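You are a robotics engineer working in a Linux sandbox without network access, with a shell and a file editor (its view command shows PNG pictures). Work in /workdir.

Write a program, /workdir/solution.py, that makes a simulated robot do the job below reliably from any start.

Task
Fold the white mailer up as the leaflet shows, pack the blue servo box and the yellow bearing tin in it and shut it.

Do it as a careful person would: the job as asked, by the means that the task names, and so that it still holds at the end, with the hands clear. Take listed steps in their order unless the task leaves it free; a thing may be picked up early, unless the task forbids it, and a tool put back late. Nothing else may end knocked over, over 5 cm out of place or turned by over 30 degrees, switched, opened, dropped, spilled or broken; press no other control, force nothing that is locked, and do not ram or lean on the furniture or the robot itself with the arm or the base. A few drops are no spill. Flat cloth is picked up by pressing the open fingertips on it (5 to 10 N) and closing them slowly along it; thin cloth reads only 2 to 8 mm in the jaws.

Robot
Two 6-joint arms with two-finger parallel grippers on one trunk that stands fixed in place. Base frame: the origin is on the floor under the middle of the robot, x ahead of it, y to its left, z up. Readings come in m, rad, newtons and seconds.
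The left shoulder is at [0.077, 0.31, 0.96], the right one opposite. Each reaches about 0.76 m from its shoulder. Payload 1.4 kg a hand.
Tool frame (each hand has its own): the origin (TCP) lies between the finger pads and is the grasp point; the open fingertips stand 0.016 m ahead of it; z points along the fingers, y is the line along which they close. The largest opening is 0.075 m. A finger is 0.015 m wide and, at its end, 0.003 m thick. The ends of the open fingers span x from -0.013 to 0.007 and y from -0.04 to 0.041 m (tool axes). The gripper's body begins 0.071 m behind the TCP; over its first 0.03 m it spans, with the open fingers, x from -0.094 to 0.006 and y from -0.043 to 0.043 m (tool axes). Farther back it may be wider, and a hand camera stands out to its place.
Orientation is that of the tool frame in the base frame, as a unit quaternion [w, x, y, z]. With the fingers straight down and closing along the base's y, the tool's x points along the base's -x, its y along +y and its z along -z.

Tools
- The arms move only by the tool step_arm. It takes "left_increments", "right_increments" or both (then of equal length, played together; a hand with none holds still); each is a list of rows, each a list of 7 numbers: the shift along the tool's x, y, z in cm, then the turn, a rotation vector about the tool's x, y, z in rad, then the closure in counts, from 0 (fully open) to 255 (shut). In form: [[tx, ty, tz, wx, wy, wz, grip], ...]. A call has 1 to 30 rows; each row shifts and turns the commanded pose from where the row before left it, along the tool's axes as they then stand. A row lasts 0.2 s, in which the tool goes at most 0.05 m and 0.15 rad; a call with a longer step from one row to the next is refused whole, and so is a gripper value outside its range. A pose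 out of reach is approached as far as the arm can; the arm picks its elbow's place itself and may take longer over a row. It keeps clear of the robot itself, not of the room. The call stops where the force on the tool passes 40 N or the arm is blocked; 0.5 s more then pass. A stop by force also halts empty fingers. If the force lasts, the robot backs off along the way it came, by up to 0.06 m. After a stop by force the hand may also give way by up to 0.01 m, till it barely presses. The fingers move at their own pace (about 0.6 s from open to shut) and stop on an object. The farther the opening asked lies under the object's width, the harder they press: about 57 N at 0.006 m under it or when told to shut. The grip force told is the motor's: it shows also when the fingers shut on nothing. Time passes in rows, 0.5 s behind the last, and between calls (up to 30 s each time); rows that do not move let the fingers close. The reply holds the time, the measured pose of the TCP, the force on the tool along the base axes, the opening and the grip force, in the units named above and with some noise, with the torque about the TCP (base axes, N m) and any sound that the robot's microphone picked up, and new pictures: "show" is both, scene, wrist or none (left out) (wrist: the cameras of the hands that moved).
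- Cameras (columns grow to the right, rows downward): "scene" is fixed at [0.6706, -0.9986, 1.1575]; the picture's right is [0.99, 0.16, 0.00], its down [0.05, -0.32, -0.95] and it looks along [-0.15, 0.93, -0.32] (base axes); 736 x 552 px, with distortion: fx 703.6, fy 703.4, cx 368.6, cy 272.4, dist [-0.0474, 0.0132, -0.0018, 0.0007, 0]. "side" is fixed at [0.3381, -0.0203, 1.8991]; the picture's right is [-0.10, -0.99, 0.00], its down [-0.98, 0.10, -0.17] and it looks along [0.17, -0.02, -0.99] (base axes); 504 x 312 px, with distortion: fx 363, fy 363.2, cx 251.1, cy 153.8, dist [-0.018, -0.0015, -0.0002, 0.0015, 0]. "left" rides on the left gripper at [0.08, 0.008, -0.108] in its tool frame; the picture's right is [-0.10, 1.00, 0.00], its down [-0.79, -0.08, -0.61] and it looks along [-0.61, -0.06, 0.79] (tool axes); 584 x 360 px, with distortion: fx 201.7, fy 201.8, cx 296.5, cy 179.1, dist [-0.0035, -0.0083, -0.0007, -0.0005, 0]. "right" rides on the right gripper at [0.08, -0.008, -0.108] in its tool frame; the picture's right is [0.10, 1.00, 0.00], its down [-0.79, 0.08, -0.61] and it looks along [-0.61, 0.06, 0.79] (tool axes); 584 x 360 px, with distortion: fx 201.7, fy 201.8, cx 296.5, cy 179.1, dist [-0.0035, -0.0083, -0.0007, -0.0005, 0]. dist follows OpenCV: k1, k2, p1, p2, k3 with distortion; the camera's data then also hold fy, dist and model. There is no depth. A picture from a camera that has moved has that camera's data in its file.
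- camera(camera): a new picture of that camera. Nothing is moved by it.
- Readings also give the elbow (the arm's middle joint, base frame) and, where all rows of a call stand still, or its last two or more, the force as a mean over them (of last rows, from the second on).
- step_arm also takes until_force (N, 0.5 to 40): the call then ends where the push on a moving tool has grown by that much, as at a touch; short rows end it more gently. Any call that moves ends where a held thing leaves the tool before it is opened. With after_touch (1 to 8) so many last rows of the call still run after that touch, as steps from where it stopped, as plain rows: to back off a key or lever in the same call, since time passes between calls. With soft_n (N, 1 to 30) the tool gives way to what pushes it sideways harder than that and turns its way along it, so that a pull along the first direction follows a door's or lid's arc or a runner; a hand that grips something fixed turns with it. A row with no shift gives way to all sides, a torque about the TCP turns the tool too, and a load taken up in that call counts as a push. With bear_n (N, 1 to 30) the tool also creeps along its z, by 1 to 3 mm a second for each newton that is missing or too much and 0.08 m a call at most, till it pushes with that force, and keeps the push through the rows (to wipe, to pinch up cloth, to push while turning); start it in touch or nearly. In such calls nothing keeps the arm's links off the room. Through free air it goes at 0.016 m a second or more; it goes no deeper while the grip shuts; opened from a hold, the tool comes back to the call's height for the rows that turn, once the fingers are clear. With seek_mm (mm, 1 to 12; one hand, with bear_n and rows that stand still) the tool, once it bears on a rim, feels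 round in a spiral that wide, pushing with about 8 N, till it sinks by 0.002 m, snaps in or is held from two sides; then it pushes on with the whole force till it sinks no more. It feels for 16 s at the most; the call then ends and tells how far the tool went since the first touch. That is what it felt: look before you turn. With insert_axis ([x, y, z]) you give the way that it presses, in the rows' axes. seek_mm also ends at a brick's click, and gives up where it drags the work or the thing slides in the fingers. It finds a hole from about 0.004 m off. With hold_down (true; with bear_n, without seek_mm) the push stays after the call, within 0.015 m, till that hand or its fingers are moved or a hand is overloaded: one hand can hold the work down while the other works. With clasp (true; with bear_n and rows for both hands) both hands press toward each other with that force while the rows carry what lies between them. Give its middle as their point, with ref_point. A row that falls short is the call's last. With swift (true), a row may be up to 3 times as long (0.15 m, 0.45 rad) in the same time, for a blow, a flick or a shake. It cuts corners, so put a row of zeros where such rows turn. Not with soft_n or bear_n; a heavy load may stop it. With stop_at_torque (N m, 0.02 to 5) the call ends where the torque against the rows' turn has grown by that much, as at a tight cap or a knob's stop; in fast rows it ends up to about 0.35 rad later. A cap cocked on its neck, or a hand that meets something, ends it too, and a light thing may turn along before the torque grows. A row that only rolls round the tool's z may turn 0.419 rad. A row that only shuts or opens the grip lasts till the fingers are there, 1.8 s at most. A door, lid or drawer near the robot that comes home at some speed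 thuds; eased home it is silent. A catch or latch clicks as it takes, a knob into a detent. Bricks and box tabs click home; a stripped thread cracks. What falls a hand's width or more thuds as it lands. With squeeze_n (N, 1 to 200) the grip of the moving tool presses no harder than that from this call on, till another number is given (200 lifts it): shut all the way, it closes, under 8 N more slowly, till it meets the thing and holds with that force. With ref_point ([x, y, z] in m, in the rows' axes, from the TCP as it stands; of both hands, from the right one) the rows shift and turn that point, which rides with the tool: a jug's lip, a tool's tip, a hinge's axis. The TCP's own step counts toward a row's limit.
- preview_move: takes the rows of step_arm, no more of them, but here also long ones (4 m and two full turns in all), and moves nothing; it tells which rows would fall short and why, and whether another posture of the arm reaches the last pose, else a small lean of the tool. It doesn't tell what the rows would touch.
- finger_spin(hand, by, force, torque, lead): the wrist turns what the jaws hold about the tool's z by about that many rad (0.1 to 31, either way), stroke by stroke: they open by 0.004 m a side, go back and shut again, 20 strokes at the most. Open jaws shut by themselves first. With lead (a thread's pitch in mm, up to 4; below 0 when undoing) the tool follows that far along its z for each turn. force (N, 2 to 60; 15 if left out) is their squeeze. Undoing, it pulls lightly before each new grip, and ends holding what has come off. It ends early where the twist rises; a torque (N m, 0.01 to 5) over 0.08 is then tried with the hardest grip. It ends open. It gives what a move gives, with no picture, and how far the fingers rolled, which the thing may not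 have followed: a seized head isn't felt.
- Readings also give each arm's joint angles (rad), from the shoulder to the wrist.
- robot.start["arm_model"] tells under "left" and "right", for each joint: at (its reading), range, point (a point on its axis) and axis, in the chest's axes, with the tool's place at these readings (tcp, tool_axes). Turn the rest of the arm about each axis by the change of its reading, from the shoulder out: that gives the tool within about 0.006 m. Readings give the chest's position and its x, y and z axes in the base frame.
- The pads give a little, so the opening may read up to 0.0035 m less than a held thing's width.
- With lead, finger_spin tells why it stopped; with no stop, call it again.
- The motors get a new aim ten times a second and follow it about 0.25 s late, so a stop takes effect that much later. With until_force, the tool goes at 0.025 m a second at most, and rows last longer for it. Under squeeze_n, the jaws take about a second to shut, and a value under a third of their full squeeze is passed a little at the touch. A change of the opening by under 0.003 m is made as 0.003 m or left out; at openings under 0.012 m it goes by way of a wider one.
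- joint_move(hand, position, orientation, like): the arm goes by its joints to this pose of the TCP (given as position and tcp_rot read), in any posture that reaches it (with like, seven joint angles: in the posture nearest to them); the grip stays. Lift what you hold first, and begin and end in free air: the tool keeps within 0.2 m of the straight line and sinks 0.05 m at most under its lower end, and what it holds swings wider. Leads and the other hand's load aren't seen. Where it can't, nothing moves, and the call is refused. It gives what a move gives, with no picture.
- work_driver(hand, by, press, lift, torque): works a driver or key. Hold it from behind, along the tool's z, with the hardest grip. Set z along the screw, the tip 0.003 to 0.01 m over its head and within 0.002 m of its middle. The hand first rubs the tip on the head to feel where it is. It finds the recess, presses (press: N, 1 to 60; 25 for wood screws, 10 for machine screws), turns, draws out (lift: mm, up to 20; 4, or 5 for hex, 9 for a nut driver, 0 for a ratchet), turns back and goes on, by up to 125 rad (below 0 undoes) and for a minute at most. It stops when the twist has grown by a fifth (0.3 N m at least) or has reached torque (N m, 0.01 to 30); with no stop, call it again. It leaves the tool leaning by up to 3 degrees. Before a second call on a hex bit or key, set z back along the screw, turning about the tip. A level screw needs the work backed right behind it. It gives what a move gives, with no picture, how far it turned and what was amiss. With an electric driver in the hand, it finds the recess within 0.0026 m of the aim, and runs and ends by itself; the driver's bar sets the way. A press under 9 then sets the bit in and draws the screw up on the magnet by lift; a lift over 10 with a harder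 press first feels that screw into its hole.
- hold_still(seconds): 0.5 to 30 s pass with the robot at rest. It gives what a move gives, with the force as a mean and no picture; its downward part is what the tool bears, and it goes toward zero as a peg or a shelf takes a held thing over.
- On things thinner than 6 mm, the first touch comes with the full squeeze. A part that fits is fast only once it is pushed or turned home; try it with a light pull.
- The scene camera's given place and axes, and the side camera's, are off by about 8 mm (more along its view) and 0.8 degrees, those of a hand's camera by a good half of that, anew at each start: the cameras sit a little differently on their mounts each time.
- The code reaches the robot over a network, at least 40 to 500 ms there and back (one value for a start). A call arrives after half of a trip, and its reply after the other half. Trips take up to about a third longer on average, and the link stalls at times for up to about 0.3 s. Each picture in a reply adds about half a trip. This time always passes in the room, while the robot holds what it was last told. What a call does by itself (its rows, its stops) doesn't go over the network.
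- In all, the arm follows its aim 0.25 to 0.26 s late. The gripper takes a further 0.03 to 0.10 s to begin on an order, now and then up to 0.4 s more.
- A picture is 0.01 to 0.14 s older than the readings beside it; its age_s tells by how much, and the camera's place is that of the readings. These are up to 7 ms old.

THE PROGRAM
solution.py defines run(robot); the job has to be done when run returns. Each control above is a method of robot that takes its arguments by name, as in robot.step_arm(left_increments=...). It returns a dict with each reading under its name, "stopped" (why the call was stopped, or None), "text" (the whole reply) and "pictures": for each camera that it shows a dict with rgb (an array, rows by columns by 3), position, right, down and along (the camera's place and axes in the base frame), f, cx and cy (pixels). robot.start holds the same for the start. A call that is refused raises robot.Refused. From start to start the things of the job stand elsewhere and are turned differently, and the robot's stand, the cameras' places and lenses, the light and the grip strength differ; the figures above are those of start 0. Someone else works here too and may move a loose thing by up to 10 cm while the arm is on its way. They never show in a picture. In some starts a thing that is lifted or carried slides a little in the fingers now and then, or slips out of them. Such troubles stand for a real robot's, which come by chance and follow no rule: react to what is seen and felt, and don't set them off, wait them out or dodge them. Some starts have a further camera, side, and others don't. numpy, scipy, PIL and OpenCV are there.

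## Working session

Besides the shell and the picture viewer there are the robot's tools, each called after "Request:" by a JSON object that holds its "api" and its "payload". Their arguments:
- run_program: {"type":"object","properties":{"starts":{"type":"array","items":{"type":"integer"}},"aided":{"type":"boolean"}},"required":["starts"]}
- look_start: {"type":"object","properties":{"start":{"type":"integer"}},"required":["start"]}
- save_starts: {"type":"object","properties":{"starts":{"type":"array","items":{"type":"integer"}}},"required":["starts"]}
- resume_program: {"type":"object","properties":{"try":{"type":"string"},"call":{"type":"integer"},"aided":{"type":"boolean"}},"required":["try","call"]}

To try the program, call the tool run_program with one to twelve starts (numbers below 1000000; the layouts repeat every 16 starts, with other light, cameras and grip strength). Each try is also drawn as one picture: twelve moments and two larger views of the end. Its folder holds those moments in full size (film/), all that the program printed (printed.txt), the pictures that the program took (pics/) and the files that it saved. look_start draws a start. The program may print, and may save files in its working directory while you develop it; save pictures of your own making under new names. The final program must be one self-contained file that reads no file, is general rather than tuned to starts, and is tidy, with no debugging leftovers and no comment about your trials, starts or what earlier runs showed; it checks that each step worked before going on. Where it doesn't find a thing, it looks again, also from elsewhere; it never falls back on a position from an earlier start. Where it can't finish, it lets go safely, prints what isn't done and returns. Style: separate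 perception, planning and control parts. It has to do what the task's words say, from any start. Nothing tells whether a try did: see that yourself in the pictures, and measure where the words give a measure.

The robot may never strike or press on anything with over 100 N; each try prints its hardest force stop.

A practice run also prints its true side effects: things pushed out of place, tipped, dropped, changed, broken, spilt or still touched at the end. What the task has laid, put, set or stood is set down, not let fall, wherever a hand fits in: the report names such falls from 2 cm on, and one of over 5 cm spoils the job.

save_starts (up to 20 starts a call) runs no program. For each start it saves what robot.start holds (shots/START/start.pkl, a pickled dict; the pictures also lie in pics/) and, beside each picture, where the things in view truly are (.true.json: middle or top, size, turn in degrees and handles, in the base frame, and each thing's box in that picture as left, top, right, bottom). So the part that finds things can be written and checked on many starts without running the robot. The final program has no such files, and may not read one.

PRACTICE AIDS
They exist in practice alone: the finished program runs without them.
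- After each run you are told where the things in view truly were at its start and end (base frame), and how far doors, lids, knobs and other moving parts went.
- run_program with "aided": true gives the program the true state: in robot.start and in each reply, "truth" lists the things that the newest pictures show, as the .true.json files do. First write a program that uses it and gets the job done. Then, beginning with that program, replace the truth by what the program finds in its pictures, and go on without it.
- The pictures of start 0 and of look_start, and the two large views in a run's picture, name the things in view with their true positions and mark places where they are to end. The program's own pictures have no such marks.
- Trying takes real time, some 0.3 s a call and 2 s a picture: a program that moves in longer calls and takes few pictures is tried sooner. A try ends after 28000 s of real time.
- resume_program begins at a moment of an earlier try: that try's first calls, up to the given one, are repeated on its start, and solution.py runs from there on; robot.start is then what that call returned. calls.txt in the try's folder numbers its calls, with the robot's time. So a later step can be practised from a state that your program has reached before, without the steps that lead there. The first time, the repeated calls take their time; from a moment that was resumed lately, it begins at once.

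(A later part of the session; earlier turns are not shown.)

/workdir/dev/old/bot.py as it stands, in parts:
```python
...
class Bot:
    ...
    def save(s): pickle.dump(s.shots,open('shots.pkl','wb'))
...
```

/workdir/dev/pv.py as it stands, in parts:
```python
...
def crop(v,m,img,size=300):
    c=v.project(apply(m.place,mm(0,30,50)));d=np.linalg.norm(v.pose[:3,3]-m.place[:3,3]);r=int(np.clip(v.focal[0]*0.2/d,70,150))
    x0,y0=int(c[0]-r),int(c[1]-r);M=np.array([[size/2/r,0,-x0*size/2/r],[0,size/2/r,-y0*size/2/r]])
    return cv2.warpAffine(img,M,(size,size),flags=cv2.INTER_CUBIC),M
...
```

Request:
{"api": "run_program", "payload": {"starts": [100,101,102,103,104,105], "aided": false}}

```text
start 100: the program ran to its end; ended at 1224 s after 345 calls; force stops 1, the hardest at 40 N; side effects: none; picture: runs/139_start100/film.png
truly, at the start (base frame, m): white mailer middle [0.366, -0.091, 0.741], turned -116.0 degrees; blue servo box middle [0.496, 0.329, 0.75], turned 176.0 degrees; white mailer inside top [0.369, -0.093, 0.743], turned -116.0 degrees; yellow bearing tin middle [0.397, -0.339, 0.748], turned -10.0 degrees; white mailer right inner wall middle [0.282, -0.265, 0.741], turned to 0.0 degrees (shut 90.0, open 0.0); white mailer right wall top middle [0.296, -0.236, 0.741], turned to 0.0 degrees (shut 90.0, open 0.0); white mailer right back ear middle [0.39, -0.236, 0.741], turned to 0.0 degrees (shut 90.0, open 0.0); white mailer right lid wing middle [0.473, -0.263, 0.741], turned to 0.0 degrees (shut 90.0, open 0.0); white mailer right outer wall middle [0.31, -0.206, 0.741], turned to -0.0 degrees (shut 90.0, open 0.0); white mailer left front ear middle [0.341, 0.054, 0.741], turned to -0.0 degrees (shut 90.0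, open 0.0)
truly, at the end (base frame, m): white mailer right wall top middle [0.413, -0.101, 0.8], turned to 92.7 degrees (shut 90.0, open 0.0); white mailer left wall top middle [0.417, 0.089, 0.8], turned to 93.0 degrees (shut 90.0, open 0.0); white mailer right outer wall middle [0.413, -0.104, 0.771], turned to 89.5 degrees (shut 90.0, open 0.0); white mailer left outer wall middle [0.417, 0.093, 0.771], turned to 89.5 degrees (shut 90.0, open 0.0); white mailer right inner wall middle [0.413, -0.097, 0.771], turned to 86.6 degrees (shut 90.0, open 0.0); white mailer left inner wall middle [0.417, 0.085, 0.771], turned to 86.3 degrees (shut 90.0, open 0.0); white mailer right lid wing middle [0.414, -0.088, 0.777], turned to 103.3 degrees (shut 90.0, open 0.0); white mailer left lid wing middle [0.418, 0.076, 0.777], turned to 103.3 degrees (shut 90.0, open 0.0); white mailer lid middle [0.416, -0.006, 0.798], turned to 91.2 degrees (shut 90.0, open 0.0); white mailer front wall middle [0.358, -0.005, 0.771], turned to 89.2 degrees (shut 90.0, open 0.0); white mailer back wall middle [0.471, -0.007, 0.771], turned to 91.2 degrees (shut 90.0, open 0.0)
truly, parts that move: white mailer right inner wall turns from 90 (shut) to 0 (open) degrees: 0 at the start, -0.1 to 105.9 on the way, 86.6 at the end; white mailer right wall top turns from 90 (shut) to 0 (open) degrees: 0 at the start, 0 to 99 on the way, 92.7 at the end; white mailer right back ear turns from 90 (shut) to 0 (open) degrees: 0 at the start, -23.6 to 92.8 on the way, 89.5 at the end; white mailer right lid wing turns from 90 (shut) to 0 (open) degrees: 0 at the start, 0 to 172 on the way, 103.3 at the end; white mailer right outer wall turns from 90 (shut) to 0 (open) degrees: -0 at the start, -0.2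 to 90.4 on the way, 89.5 at the end; white mailer left front ear turns from 90 (shut) to 0 (open) degrees: -0 at the start, -22.4 to 91.2 on the way, 89.5 at the end; white mailer right front ear turns from 90 (shut) to 0 (open) degrees: -0 at the start, -22.4 to 92.7 on the way, 89.5 at the end; white mailer back wall turns from 90 (shut) to 0 (open) degrees: -0 at the start, -0.1 to 147 on the way, 91.2 at the end
While folding the front wall: stopped in row 23 (left hand): the force on the tool passed its limit at 40 N.
The mailer is folded, packed and shut.

start 101: the program ran to its end; ended at 1688 s after 449 calls; force stops 2, the hardest at 40 N; side effects: none; picture: runs/139_start101/film.png
truly, at the start (base frame, m): white mailer middle [0.458, -0.053, 0.741], turned -25.0 degrees; blue servo box middle [0.44, 0.354, 0.75], turned 57.0 degrees; white mailer inside top [0.46, -0.05, 0.743], turned -25.0 degrees; yellow bearing tin middle [0.436, -0.272, 0.748], turned -144.0 degrees; white mailer left lid wing middle [0.431, 0.148, 0.741], turned to 0.0 degrees (shut 90.0, open 0.0); white mailer front wall middle [0.422, -0.131, 0.741], turned to 0.0 degrees (shut 90.0, open 0.0); white mailer left front ear middle [0.314, -0.08, 0.741], turned to -0.0 degrees (shut 90.0, open 0.0); white mailer left back ear middle [0.385, 0.074, 0.741], turned to 0.0 degrees (shut 90.0, open 0.0); white mailer left inner wall middle [0.283, 0.028, 0.741], turned to 0.0 degrees (shut 90.0, open 0.0); white mailer left wall top middle [0.312, 0.014, 0.741], turned to 0.0 degrees (shut 90.0, open 0.0); white mailer left outer wall middle [0.342, 0.0, 0.741], turned to -0.0 degrees (shut 90.0, open 0.0); white mailer right front ear middle [0.531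, -0.181, 0.741], turned to -0.0 degrees (shut 90.0, open 0.0); white mailer lid middle [0.529, 0.101, 0.741], turned to -0.0 degrees (shut 90.0, open 0.0); white mailer back wall middle [0.494, 0.025, 0.741], turned to -0.0 degrees (shut 90.0, open 0.0); white mailer tuck flap middle [0.563, 0.175, 0.741], turned to -0.0 degrees (shut 90.0, open 0.0); white mailer right outer wall middle [0.574, -0.107, 0.741], turned to -0.0 degrees (shut 90.0, open 0.0)
truly, at the end (base frame, m): white mailer right wall top middle [0.404, -0.108, 0.8], turned to 92.9 degrees (shut 90.0, open 0.0); white mailer left wall top middle [0.411, 0.083, 0.8], turned to 92.8 degrees (shut 90.0, open 0.0); white mailer right outer wall middle [0.404, -0.111, 0.771], turned to 89.5 degrees (shut 90.0, open 0.0); white mailer left outer wall middle [0.411, 0.086, 0.771], turned to 89.5 degrees (shut 90.0, open 0.0); white mailer right inner wall middle [0.404, -0.104, 0.771], turned to 86.4 degrees (shut 90.0, open 0.0); white mailer right lid wing middle [0.405, -0.095, 0.777], turned to 103.3 degrees (shut 90.0, open 0.0); white mailer left inner wall middle [0.411, 0.079, 0.771], turned to 86.5 degrees (shut 90.0, open 0.0); white mailer left lid wing middle [0.411, 0.069, 0.777], turned to 103.3 degrees (shut 90.0, open 0.0); white mailer lid middle [0.408, -0.013, 0.798], turned to 91.3 degrees (shut 90.0, open 0.0); white mailer front wall middle [0.351, -0.01, 0.771], turned to 89.3 degrees (shut 90.0, open 0.0)
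truly, parts that move: white mailer left lid wing turns from 90 (shut) to 0 (open) degrees: 0 at the start, 0 to 172 on the way, 103.3 at the end; white mailer front wall turns from 90 (shut) to 0 (open) degrees: 0 at the start, -0.8 to 141.5 on the way, 89.3 at the end; white mailer left front ear turns from 90 (shut) to 0 (open) degrees: -0 at the start, -18.3 to 129.7 on the way, 89.5 at the end; white mailer left back ear turns from 90 (shut) to 0 (open) degrees: 0 at the start, -22.9 to 108.4 on the way, 89.5 at the end; white mailer left inner wall turns from 90 (shut) to 0 (open) degrees: 0 at the start, -0.2 to 110.4 on the way, 86.5 at the end; white mailer left wall top turns from 90 (shut) to 0 (open) degrees: 0 at the start, -0.7 to 97.5 on the way, 92.8 at the end; white mailer left outer wall turns from 90 (shut) to 0 (open) degrees: -0 at the start, -0.1 to 91.1 on the way, 89.5 at the end; white mailer right front ear turns from 90 (shut) to 0 (open) degrees: -0 at the start, -18.3 to 101 on the way, 89.5 at the end
While sliding the mailer into reach: the left hand was held back.
While locking the left side wall: stopped in row 6 (right hand): the force on the tool passed its limit at 40 N.
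While locking the left side wall: the double wall is not in the jaws.
While locking the left side wall: the double wall is not in the jaws.
While locking the left side wall: a pose was out of reach.
While locking the left side wall: stopped in row 13 (left hand): the force on the tool passed its limit at 40 N.
The mailer is folded, packed and shut.

start 102: the program ran to its end; ended at 1381 s after 361 calls; force stops 1, the hardest at 40 N; side effects: none; picture: runs/139_start102/film.png
truly, at the start (base frame, m): white mailer middle [0.469, -0.124, 0.741], turned -41.0 degrees; blue servo box middle [0.477, 0.207, 0.75], turned -158.0 degrees; white mailer inside top [0.471, -0.121, 0.743], turned -41.0 degrees; yellow bearing tin middle [0.441, -0.332, 0.748], turned -179.0 degrees; white mailer left inner wall middle [0.322, 0.002, 0.741], turned to 0.0 degrees (shut 90.0, open 0.0); white mailer front wall middle [0.413, -0.189, 0.741], turned to 0.0 degrees (shut 90.0, open 0.0); white mailer left wall top middle [0.347, -0.019, 0.741], turned to 0.0 degrees (shut 90.0, open 0.0); white mailer left front ear middle [0.323, -0.11, 0.741], turned to -0.0 degrees (shut 90.0, open 0.0); white mailer left outer wall middle [0.372, -0.04, 0.741], turned to -0.0 degrees (shut 90.0, open 0.0); white mailer left back ear middle [0.433, 0.019, 0.741], turned to 0.0 degrees (shut 90.0, open 0.0); white mailer right front ear middle [0.504, -0.266, 0.741], turned to -0.0 degrees (shut 90.0, open 0.0); white mailer left lid wing middle [0.498, 0.077, 0.741], turned to 0.0 degrees (shut 90.0, open 0.0); white mailer right outer wall middle [0.566, -0.207, 0.741], turned to -0.0 degrees (shut 90.0, open 0.0); white mailer back wall middle [0.525, -0.058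, 0.741], turned to -0.0 degrees (shut 90.0, open 0.0); white mailer right wall top middle [0.591, -0.229, 0.741], turned to 0.0 degrees (shut 90.0, open 0.0); white mailer right inner wall middle [0.615, -0.25, 0.741], turned to 0.0 degrees (shut 90.0, open 0.0)
truly, at the end (base frame, m): white mailer middle [0.418, 0.003, 0.741], turned -89.0 degrees; white mailer right wall top middle [0.421, -0.092, 0.8], turned to 93.4 degrees (shut 90.0, open 0.0); white mailer left wall top middle [0.416, 0.099, 0.8], turned to 92.2 degrees (shut 90.0, open 0.0); white mailer right outer wall middle [0.421, -0.095, 0.771], turned to 89.5 degrees (shut 90.0, open 0.0); white mailer right inner wall middle [0.421, -0.088, 0.771], turned to 85.9 degrees (shut 90.0, open 0.0); white mailer right lid wing middle [0.421, -0.079, 0.777], turned to 103.3 degrees (shut 90.0, open 0.0); white mailer left outer wall middle [0.416, 0.102, 0.771], turned to 89.5 degrees (shut 90.0, open 0.0); white mailer left inner wall middle [0.416, 0.095, 0.771], turned to 87.1 degrees (shut 90.0, open 0.0); white mailer left lid wing middle [0.417, 0.085, 0.777], turned to 103.3 degrees (shut 90.0, open 0.0); white mailer lid middle [0.419, 0.003, 0.798], turned to 91.4 degrees (shut 90.0, open 0.0); white mailer front wall middle [0.362, 0.002, 0.771], turned to 89.4 degrees (shut 90.0, open 0.0); mailer leaflet middle [0.818, -0.026, 0.873], turned -89.0 degrees
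truly, parts that move: white mailer left inner wall turns from 90 (shut) to 0 (open) degrees: 0 at the start, -0.1 to 110.9 on the way, 87.1 at the end; white mailer front wall turns from 90 (shut) to 0 (open) degrees: 0 at the start, 0 to 140.8 on the way, 89.4 at the end; white mailer left wall top turns from 90 (shut) to 0 (open) degrees: 0 at the start, -0.1 to 92.9 on the way, 92.2 at the end; white mailer left front ear turns from 90 (shut) to 0 (open) degrees: -0 at the start, -16.7 to 93.8 on the way, 89.5 at the end; white mailer left outer wall turns from 90 (shut) to 0 (open) degrees: -0 at the start, -0.2 to 90.4 on the way, 89.5 at the end; white mailer left back ear turns from 90 (shut) to 0 (open) degrees: 0 at the start, -22.2 to 94.4 on the way, 89.5 at the end; white mailer right front ear turns from 90 (shut) to 0 (open) degrees: -0 at the start, -16.7 to 97 on the way, 89.5 at the end; white mailer left lid wing turns from 90 (shut) to 0 (open) degrees: 0 at the start, 0 to 172 on the way, 103.3 at the end
While packing the yellow bearing tin: stopped in row 10 (right hand): the force on the tool passed its limit at 40 N.
The mailer is folded, packed and shut.

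start 103: the program ran to its end; ended at 1426 s after 384 calls; force stops 0; side effects: none; picture: runs/139_start103/film.png
truly, at the start (base frame, m): white mailer middle [0.298, 0.017, 0.741], turned -63.0 degrees; blue servo box middle [0.414, 0.326, 0.75], turned 143.0 degrees; white mailer inside top [0.301, 0.019, 0.743], turned -63.0 degrees; yellow bearing tin middle [0.373, -0.312, 0.748], turned 22.0 degrees; white mailer left back ear middle [0.318, 0.162, 0.741], turned to 0.0 degrees (shut 90.0, open 0.0); white mailer right outer wall middle [0.357, -0.097, 0.741], turned to -0.0 degrees (shut 90.0, open 0.0); white mailer right front ear middle [0.278, -0.128, 0.741], turned to -0.0 degrees (shut 90.0, open 0.0); white mailer right wall top middle [0.372, -0.126, 0.741], turned to 0.0 degrees (shut 90.0, open 0.0); white mailer left outer wall middle [0.239, 0.131, 0.741], turned to -0.0 degrees (shut 90.0, open 0.0); white mailer right inner wall middle [0.387, -0.155, 0.741], turned to 0.0 degrees (shut 90.0, open 0.0); white mailer back wall middle [0.374, 0.057, 0.741], turned to -0.0 degrees (shut 90.0, open 0.0); white mailer left wall top middle [0.224, 0.16, 0.741], turned to 0.0 degrees (shut 90.0, open 0.0); white mailer left lid wing middle [0.4, 0.192, 0.741], turned to 0.0 degrees (shut 90.0, open 0.0); white mailer left inner wall middle [0.209, 0.188, 0.741], turned to 0.0 degrees (shut 90.0, open 0.0); white mailer right back ear middle [0.428, -0.051, 0.741], turned to 0.0 degrees (shut 90.0, open 0.0); white mailer front wall middle [0.222, -0.022, 0.741], turned to 0.0 degrees (shut 90.0, open 0.0)
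truly, at the end (base frame, m): white mailer middle [0.423, 0.004, 0.741], turned -89.0 degrees; white mailer left wall top middle [0.421, 0.099, 0.8], turned to 92.7 degrees (shut 90.0, open 0.0); white mailer right wall top middle [0.426, -0.091, 0.8], turned to 92.5 degrees (shut 90.0, open 0.0); white mailer left outer wall middle [0.421, 0.102, 0.771], turned to 89.5 degrees (shut 90.0, open 0.0); white mailer right outer wall middle [0.426, -0.095, 0.771], turned to 89.5 degrees (shut 90.0, open 0.0); white mailer left lid wing middle [0.422, 0.091, 0.777], turned to 89.8 degrees (shut 90.0, open 0.0); white mailer left inner wall middle [0.421, 0.095, 0.771], turned to 86.6 degrees (shut 90.0, open 0.0); white mailer right inner wall middle [0.426, -0.088, 0.771], turned to 86.8 degrees (shut 90.0, open 0.0); white mailer right lid wing middle [0.426, -0.078, 0.777], turned to 103.3 degrees (shut 90.0, open 0.0); white mailer lid middle [0.424, 0.004, 0.798], turned to 91.4 degrees (shut 90.0, open 0.0); white mailer front wall middle [0.367, 0.002, 0.771], turned to 89.4 degrees (shut 90.0, open 0.0); white mailer back wall middle [0.479, 0.005, 0.771], turned to 91.0 degrees (shut 90.0, open 0.0); mailer leaflet middle [0.718, -0.059, 0.873], turned -89.0 degrees
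truly, parts that move: white mailer left back ear turns from 90 (shut) to 0 (open) degrees: 0 at the start, -26.1 to 90.8 on the way, 89.5 at the end; white mailer right outer wall turns from 90 (shut) to 0 (open) degrees: -0 at the start, -0.1 to 90.4 on the way, 89.5 at the end; white mailer right front ear turns from 90 (shut) to 0 (open) degrees: -0 at the start, -2.4 to 90 on the way, 89.5 at the end; white mailer right wall top turns from 90 (shut) to 0 (open) degrees: 0 at the start, -0.2 to 98.9 on the way, 92.5 at the end; white mailer left outer wall turns from 90 (shut) to 0 (open) degrees: -0 at the start, -0.6 to 90.4 on the way, 89.5 at the end; white mailer right inner wall turns from 90 (shut) to 0 (open) degrees: 0 at the start, 0 to 106.1 on the way, 86.8 at the end; white mailer back wall turns from 90 (shut) to 0 (open) degrees: -0 at the start, -0 to 147.7 on the way, 91 at the end; white mailer left wall top turns from 90 (shut) to 0 (open) degrees: 0 at the start, -1.5 to 95.2 on the way, 92.7 at the end
The mailer is folded, packed and shut.

start 104: the program ran to its end; ended at 1281 s after 362 calls; force stops 1, the hardest at 40 N; side effects: none; picture: runs/139_start104/film.png
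truly, at the start (base frame, m): white mailer middle [0.4, -0.18, 0.741], turned -121.0 degrees; blue servo box middle [0.332, 0.249, 0.75], turned 61.0 degrees; white mailer inside top [0.403, -0.182, 0.743], turned -121.0 degrees; yellow bearing tin middle [0.332, -0.467, 0.748], turned 70.0 degrees; white mailer right inner wall middle [0.301, -0.345, 0.741], turned to 0.0 degrees (shut 90.0, open 0.0); white mailer right wall top middle [0.317, -0.318, 0.741], turned to 0.0 degrees (shut 90.0, open 0.0); white mailer right outer wall middle [0.334, -0.29, 0.741], turned to -0.0 degrees (shut 90.0, open 0.0); white mailer right back ear middle [0.411, -0.326, 0.741], turned to 0.0 degrees (shut 90.0, open 0.0); white mailer right front ear middle [0.266, -0.239, 0.741], turned to -0.0 degrees (shut 90.0, open 0.0); white mailer right lid wing middle [0.491, -0.361, 0.741], turned to 0.0 degrees (shut 90.0, open 0.0); white mailer back wall middle [0.474, -0.224, 0.741], turned to -0.0 degrees (shut 90.0, open 0.0); white mailer front wall middle [0.326, -0.136, 0.741], turned to 0.0 degrees (shut 90.0, open 0.0); white mailer lid middle [0.546, -0.267, 0.741], turned to -0.0 degrees (shut 90.0, open 0.0); white mailer tuck flap middle [0.615, -0.309, 0.741], turned to -0.0 degrees (shut 90.0, open 0.0); white mailer left outer wall middle [0.466, -0.07, 0.741], turned to -0.0 degrees (shut 90.0, open 0.0); white mailer left back ear middle [0.534, -0.121, 0.741], turned to 0.0 degrees (shut 90.0, open 0.0)
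truly, at the end (base frame, m): white mailer left wall top middle [0.409, 0.093, 0.8], turned to 92.6 degrees (shut 90.0, open 0.0); white mailer right wall top middle [0.416, -0.098, 0.8], turned to 93.0 degrees (shut 90.0, open 0.0); white mailer left outer wall middle [0.409, 0.096, 0.771], turned to 89.5 degrees (shut 90.0, open 0.0); white mailer right outer wall middle [0.416, -0.101, 0.771], turned to 89.5 degrees (shut 90.0, open 0.0); white mailer left inner wall middle [0.409, 0.089, 0.771], turned to 86.7 degrees (shut 90.0, open 0.0); white mailer right inner wall middle [0.416, -0.094, 0.771], turned to 86.3 degrees (shut 90.0, open 0.0); white mailer left lid wing middle [0.41, 0.08, 0.777], turned to 103.3 degrees (shut 90.0, open 0.0); white mailer right lid wing middle [0.416, -0.084, 0.777], turned to 103.3 degrees (shut 90.0, open 0.0); white mailer lid middle [0.413, -0.002, 0.798], turned to 91.4 degrees (shut 90.0, open 0.0); white mailer front wall middle [0.356, -0.004, 0.771], turned to 89.4 degrees (shut 90.0, open 0.0); mailer leaflet middle [0.776, -0.123, 0.873], turned -87.0 degrees
truly, parts that move: white mailer right inner wall turns from 90 (shut) to 0 (open) degrees: 0 at the start, 0 to 108.2 on the way, 86.3 at the end; white mailer right wall top turns from 90 (shut) to 0 (open) degrees: 0 at the start, 0 to 99.1 on the way, 93 at the end; white mailer right outer wall turns from 90 (shut) to 0 (open) degrees: -0 at the start, -0.1 to 90.4 on the way, 89.5 at the end; white mailer right back ear turns from 90 (shut) to 0 (open) degrees: 0 at the start, -21.2 to 93.6 on the way, 89.5 at the end; white mailer right front ear turns from 90 (shut) to 0 (open) degrees: -0 at the start, -29.2 to 90.9 on the way, 89.5 at the end; white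 mailer right lid wing turns from 90 (shut) to 0 (open) degrees: 0 at the start, -0.1 to 172 on the way, 103.3 at the end; white mailer back wall turns from 90 (shut) to 0 (open) degrees: -0 at the start, -0 to 145.9 on the way, 91 at the end; white mailer front wall turns from 90 (shut) to 0 (open) degrees: 0 at the start, 0 to 124.8 on the way, 89.4 at the end
While folding the front wall: stopped in row 10 (right hand): the force on the tool passed its limit at 40 N.
The mailer is folded, packed and shut.

start 105: the program ran to its end; ended at 1245 s after 350 calls; force stops 0; side effects: none; picture: runs/139_start105/film.png
truly, at the start (base frame, m): white mailer middle [0.394, -0.123, 0.741], turned -55.0 degrees; blue servo box middle [0.507, 0.205, 0.75], turned 125.0 degrees; white mailer inside top [0.398, -0.121, 0.743], turned -55.0 degrees; yellow bearing tin middle [0.493, -0.389, 0.748], turned -43.0 degrees; white mailer right front ear middle [0.394, -0.27, 0.741], turned to -0.0 degrees (shut 90.0, open 0.0); white mailer right inner wall middle [0.505, -0.282, 0.741], turned to 0.0 degrees (shut 90.0, open 0.0)
truly, at the end (base frame, m): white mailer right wall top middle [0.399, -0.102, 0.8], turned to 92.6 degrees (shut 90.0, open 0.0); white mailer left wall top middle [0.408, 0.088, 0.8], turned to 92.8 degrees (shut 90.0, open 0.0); white mailer right outer wall middle [0.399, -0.105, 0.771], turned to 89.5 degrees (shut 90.0, open 0.0); white mailer left outer wall middle [0.408, 0.092, 0.771], turned to 89.5 degrees (shut 90.0, open 0.0); white mailer right inner wall middle [0.4, -0.098, 0.771], turned to 86.7 degrees (shut 90.0, open 0.0); white mailer left inner wall middle [0.408, 0.084, 0.771], turned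 to 86.5 degrees (shut 90.0, open 0.0); white mailer right lid wing middle [0.4, -0.089, 0.777], turned to 103.3 degrees (shut 90.0, open 0.0); white mailer left lid wing middle [0.408, 0.075, 0.777], turned to 103.3 degrees (shut 90.0, open 0.0); white mailer lid middle [0.404, -0.007, 0.798], turned to 91.2 degrees (shut 90.0, open 0.0); white mailer front wall middle [0.347, -0.004, 0.771], turned to 89.2 degrees (shut 90.0, open 0.0); white mailer back wall middle [0.46, -0.01, 0.771], turned to 91.2 degrees (shut 90.0, open 0.0); mailer leaflet middle [0.814, -0.127, 0.873], turned -93.0 degrees
truly, parts that move: white mailer right front ear turns from 90 (shut) to 0 (open) degrees: -0 at the start, -7.8 to 95.6 on the way, 89.5 at the end; white mailer right inner wall turns from 90 (shut) to 0 (open) degrees: 0 at the start, 0 to 107.5 on the way, 86.7 at the end; white mailer front wall turns from 90 (shut) to 0 (open) degrees: 0 at the start, 0 to 136.2 on the way, 89.2 at the end; white mailer right wall top turns from 90 (shut) to 0 (open) degrees: 0 at the start, 0 to 99.1 on the way, 92.6 at the end; white mailer right outer wall turns from 90 (shut) to 0 (open) degrees: -0 at the start, -0.1 to 90.5 on the way, 89.5 at the end; white mailer left front ear turns from 90 (shut) to 0 (open) degrees: -0 at the start, -7.8 to 91.5 on the way, 89.5 at the end; white mailer right back ear turns from 90 (shut) to 0 (open) degrees: 0 at the start, -20.2 to 95.4 on the way, 89.5 at the end; white mailer left inner wall turns from 90 (shut) to 0 (open) degrees: 0 at the start, 0 to 107.6 on the way, 86.5 at the end
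The mailer is folded, packed and shut.
```

View /workdir/runs/139_start103/film.png

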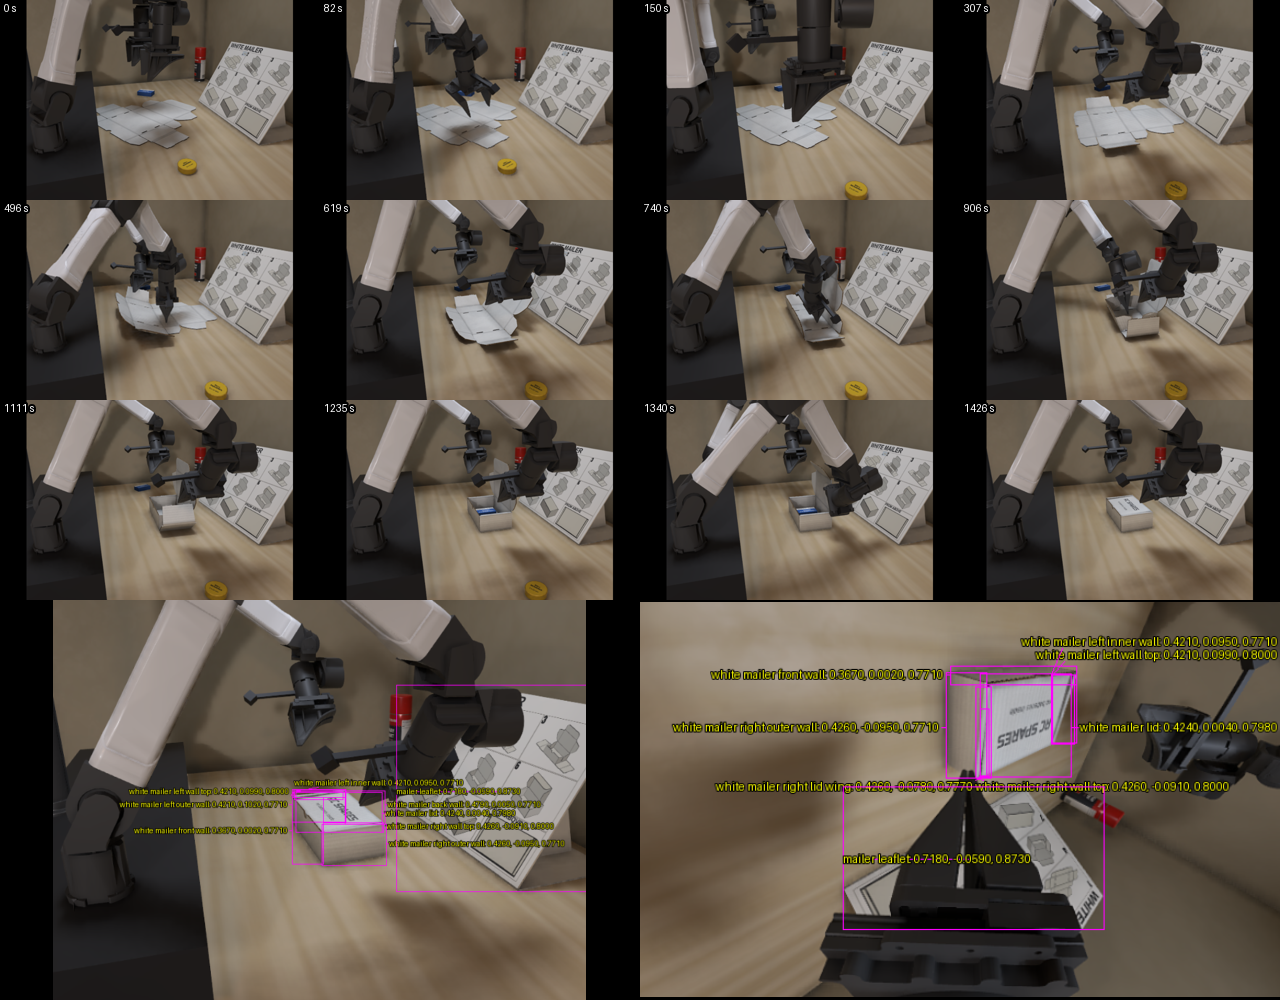

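```bash
cd /workdir; for s in 100 101 102 104; do echo == $s; grep -n -i -B3 -A1 "stop" runs/139_start$s/calls.txt | cut -c1-220 | head -24; done; ls runs/139_start102/pics | wc -l; ls runs/139_start102/pics | tail -20
```

```text
== 100
== 101
== 102
== 104
320
380_scene.json
380_scene.png
381_left.json
381_left.png
382_side.json
382_side.png
388_scene.json
388_scene.png
389_right.json
389_right.png
390_side.json
390_side.png
401_scene.json
401_scene.png
402_right.json
402_right.png
403_left.json
403_left.png
404_side.json
404_side.png
```

```bash
cd /workdir; head -3 runs/139_start100/calls.txt | cut -c1-200; for s in 100 101 102 104; do echo == $s; grep -n -B4 -A3 "joint_move" runs/139_start$s/calls.txt | cut -c1-120 | head -50; done
```

```text
1 1.9 s step_arm
2 2.1 s camera
3 2.4 s camera
== 100
157-157 491.7 s camera
158-158 492.0 s camera
159-159 506.4 s step_arm
160-160 511.6 s step_arm
161:161 512.5 s joint_move
162:162 513.4 s joint_move
163-163 516.0 s step_arm
164-164 518.3 s step_arm
165-165 522.8 s step_arm
== 101
244-244 963.5 s step_arm
245-245 970.4 s step_arm
246-246 971.9 s step_arm
247-247 973.9 s step_arm
248:248 975.0 s joint_move
249:249 976.1 s joint_move
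250-250 979.2 s step_arm
251-251 982.1 s step_arm
252-252 988.9 s step_arm
--
285-285 1128.7 s step_arm
286-286 1132.4 s step_arm
287-287 1139.4 s step_arm
288-288 1142.3 s step_arm
289:289 1143.4 s joint_move
290-290 1144.5 s step_arm
291:291 1145.7 s joint_move
292-292 1148.8 s step_arm
293:293 1149.9 s joint_move
294-294 1151.4 s step_arm
295:295 1152.5 s joint_move
296-296 1153.5 s step_arm
297:297 1154.6 s joint_move
298-298 1156.7 s step_arm
299:299 1157.8 s joint_move
300-300 1159.4 s step_arm
301:301 1160.4 s joint_move
302-302 1161.5 s step_arm
303:303 1162.6 s joint_move
304-304 1163.7 s step_arm
305:305 1164.8 s joint_move
306-306 1172.0 s step_arm
307-307 1172.4 s camera
308-308 1173.0 s camera
--
321-321 1228.6 s step_arm
322-322 1235.6 s step_arm
323-323 1240.3 s step_arm
324-324 1243.8 s step_arm
325:325 1244.9 s joint_move
326:326 1246.0 s joint_move
327-327 1248.9 s step_arm
328-328 1251.9 s step_arm
329-329 1260.6 s step_arm
--
429-429 1624.9 s camera
430-430 1625.5 s camera
431-431 1639.7 s step_arm
432-432 1645.0 s step_arm
433:433 1646.1 s joint_move
== 102
294-294 1142.7 s camera
295-295 1154.2 s step_arm
296-296 1154.7 s camera
297-297 1158.0 s step_arm
298:298 1159.2 s joint_move
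299:299 1160.3 s joint_move
300-300 1163.0 s step_arm
301-301 1166.0 s step_arm
302-302 1174.1 s step_arm
== 104
156-156 491.1 s camera
157-157 505.0 s step_arm
158-158 511.6 s step_arm
159-159 514.1 s step_arm
160:160 515.0 s joint_move
161:161 515.9 s joint_move
162-162 518.6 s step_arm
163-163 521.1 s step_arm
164-164 525.4 s step_arm
```

```bash
cd /workdir; cat > dev/packed.py <<'EOF'
import sys,glob,os
from PIL import Image,ImageDraw
rs=sys.argv[1:];W,H=420,260
im=Image.new('RGB',(3*W,H*len(rs)))
for i,r in enumerate(rs):
    R=sorted(glob.glob(f'runs/{r}/pics/*_right.png'));L=sorted(glob.glob(f'runs/{r}/pics/*_left.png'));S=sorted(glob.glob(f'runs/{r}/pics/*_scene.png'))
    for j,f in enumerate((R[-3],S[-1],L[-1])):
        a=Image.open(f).convert('RGB')
        if 'scene' in f: a=a.crop((220,170,640,430))
        else: a=a.crop((82,0,502,260))
        ImageDraw.Draw(a).text((3,3),r+' '+os.path.basename(f),fill='yellow');im.paste(a,(j*W,i*H))
im.save('/tmp/packed.png')
EOF
python3 dev/packed.py 139_start10{0,1,2,3,4,5}
```

```text
(no output)
```

View /tmp/packed.png

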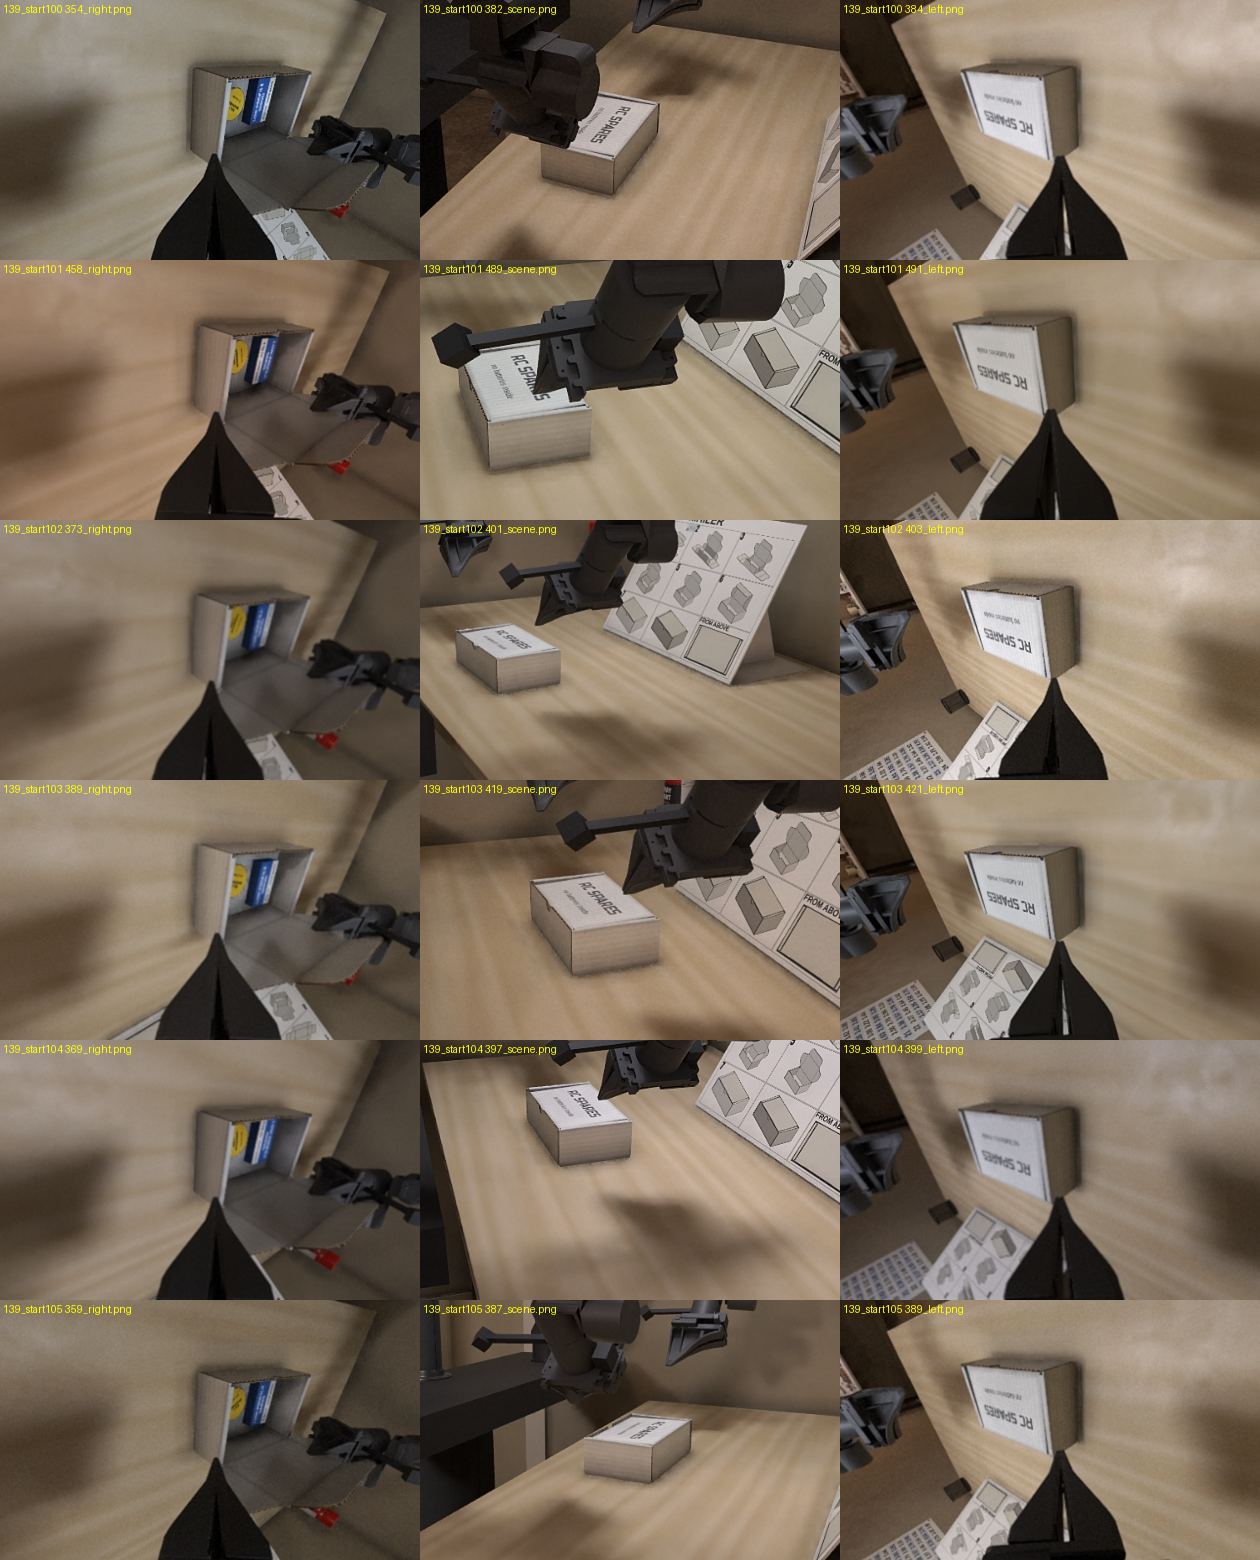

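```bash
cd /workdir; sed -n 232,345p runs/139_start101/calls.txt | awk '{printf "%s:%s:%s ",$1,$2,substr($4,1,1)}'; echo; ls runs/139_start101/pics | grep png | awk -F_ '$1>255 && $1<375' | tr '\n' ' '; cat runs/139_start101/pics/300_*.json 2>/dev/null | head -30
```

```text
232:894.5:c 233:895.0:c 234:895.6:c 235:915.6:s 236:920.5:s 237:922.6:s 238:923.0:c 239:923.6:c 240:924.1:c 241:944.8:s 242:951.9:s 243:956.4:s 244:963.5:s 245:970.4:s 246:971.9:s 247:973.9:s 248:975.0:j 249:976.1:j 250:979.2:s 251:982.1:s 252:988.9:s 253:989.3:c 254:989.8:c 255:990.5:c 256:991.0:c 257:1017.0:s 258:1018.4:s 259:1025.4:s 260:1030.0:s 261:1034.6:s 262:1037.2:s 263:1040.3:s 264:1043.6:s 265:1050.2:s 266:1050.5:c 267:1051.1:c 268:1051.7:c 269:1052.3:c 270:1068.5:s 271:1069.8:s 272:1076.9:s 273:1081.4:s 274:1085.7:s 275:1088.3:s 276:1091.5:s 277:1094.7:s 278:1101.3:s 279:1101.7:c 280:1102.3:c 281:1102.8:c 282:1103.4:c 283:1120.3:s 284:1121.7:s 285:1128.7:s 286:1132.4:s 287:1139.4:s 288:1142.3:s 289:1143.4:j 290:1144.5:s 291:1145.7:j 292:1148.8:s 293:1149.9:j 294:1151.4:s 295:1152.5:j 296:1153.5:s 297:1154.6:j 298:1156.7:s 299:1157.8:j 300:1159.4:s 301:1160.4:j 302:1161.5:s 303:1162.6:j 304:1163.7:s 305:1164.8:j 306:1172.0:s 307:1172.4:c 308:1173.0:c 309:1173.5:c 310:1174.0:c 311:1198.0:s 312:1200.1:s 313:1201.3:s 314:1207.2:s 315:1209.4:s 316:1209.7:c 317:1210.3:c 318:1210.8:c 319:1211.4:c 320:1227.4:s 321:1228.6:s 322:1235.6:s 323:1240.3:s 324:1243.8:s 325:1244.9:j 326:1246.0:j 327:1248.9:s 328:1251.9:s 329:1260.6:s 330:1261.0:c 331:1261.6:c 332:1262.2:c 333:1262.8:c 334:1288.2:s 335:1289.8:s 336:1296.7:s 337:1301.2:s 338:1308.1:s 339:1315.0:s 340:1320.3:s 341:1323.0:s 342:1329.3:s 343:1334.9:s 344:1337.6:s 345:1343.2:s 
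256_right.png 257_side.png 263_scene.png 264_left.png 265_side.png 271_scene.png 272_left.png 273_side.png 277_scene.png 278_left.png 279_side.png 293_scene.png 294_right.png 295_left.png 296_side.png 307_scene.png 308_right.png 309_left.png 310_side.png 320_scene.png 321_right.png 322_left.png 323_side.png 351_scene.png 352_right.png 353_left.png 354_side.png 360_scene.png 361_right.png 362_left.png 363_side.png 374_scene.png 
```

```bash
cd /workdir; python3 - <<'EOF'
from PIL import Image,ImageDraw
d='runs/139_start101/pics/'
rows=[(277,None,278,279),(293,294,295,296),(307,308,309,310),(320,321,322,323),(351,352,353,354),(360,361,362,363)]
W,H=400,260
im=Image.new('RGB',(4*W,H*len(rows)))
for i,r in enumerate(rows):
    for j,(n,c) in enumerate(zip(r,('scene','right','left','side'))):
        if not n: continue
        a=Image.open(f'{d}{n}_{c}.png').convert('RGB')
        a=a.crop({'scene':(120,100,680,464),'side':(150,70,370,213)}.get(c,(92,0,492,260))).resize((W,H),Image.LANCZOS)
        ImageDraw.Draw(a).text((3,3),f'{n} {c}',fill='yellow');im.paste(a,(j*W,i*H))
im.save('/tmp/m.png')
EOF
```

```text
(no output)
```

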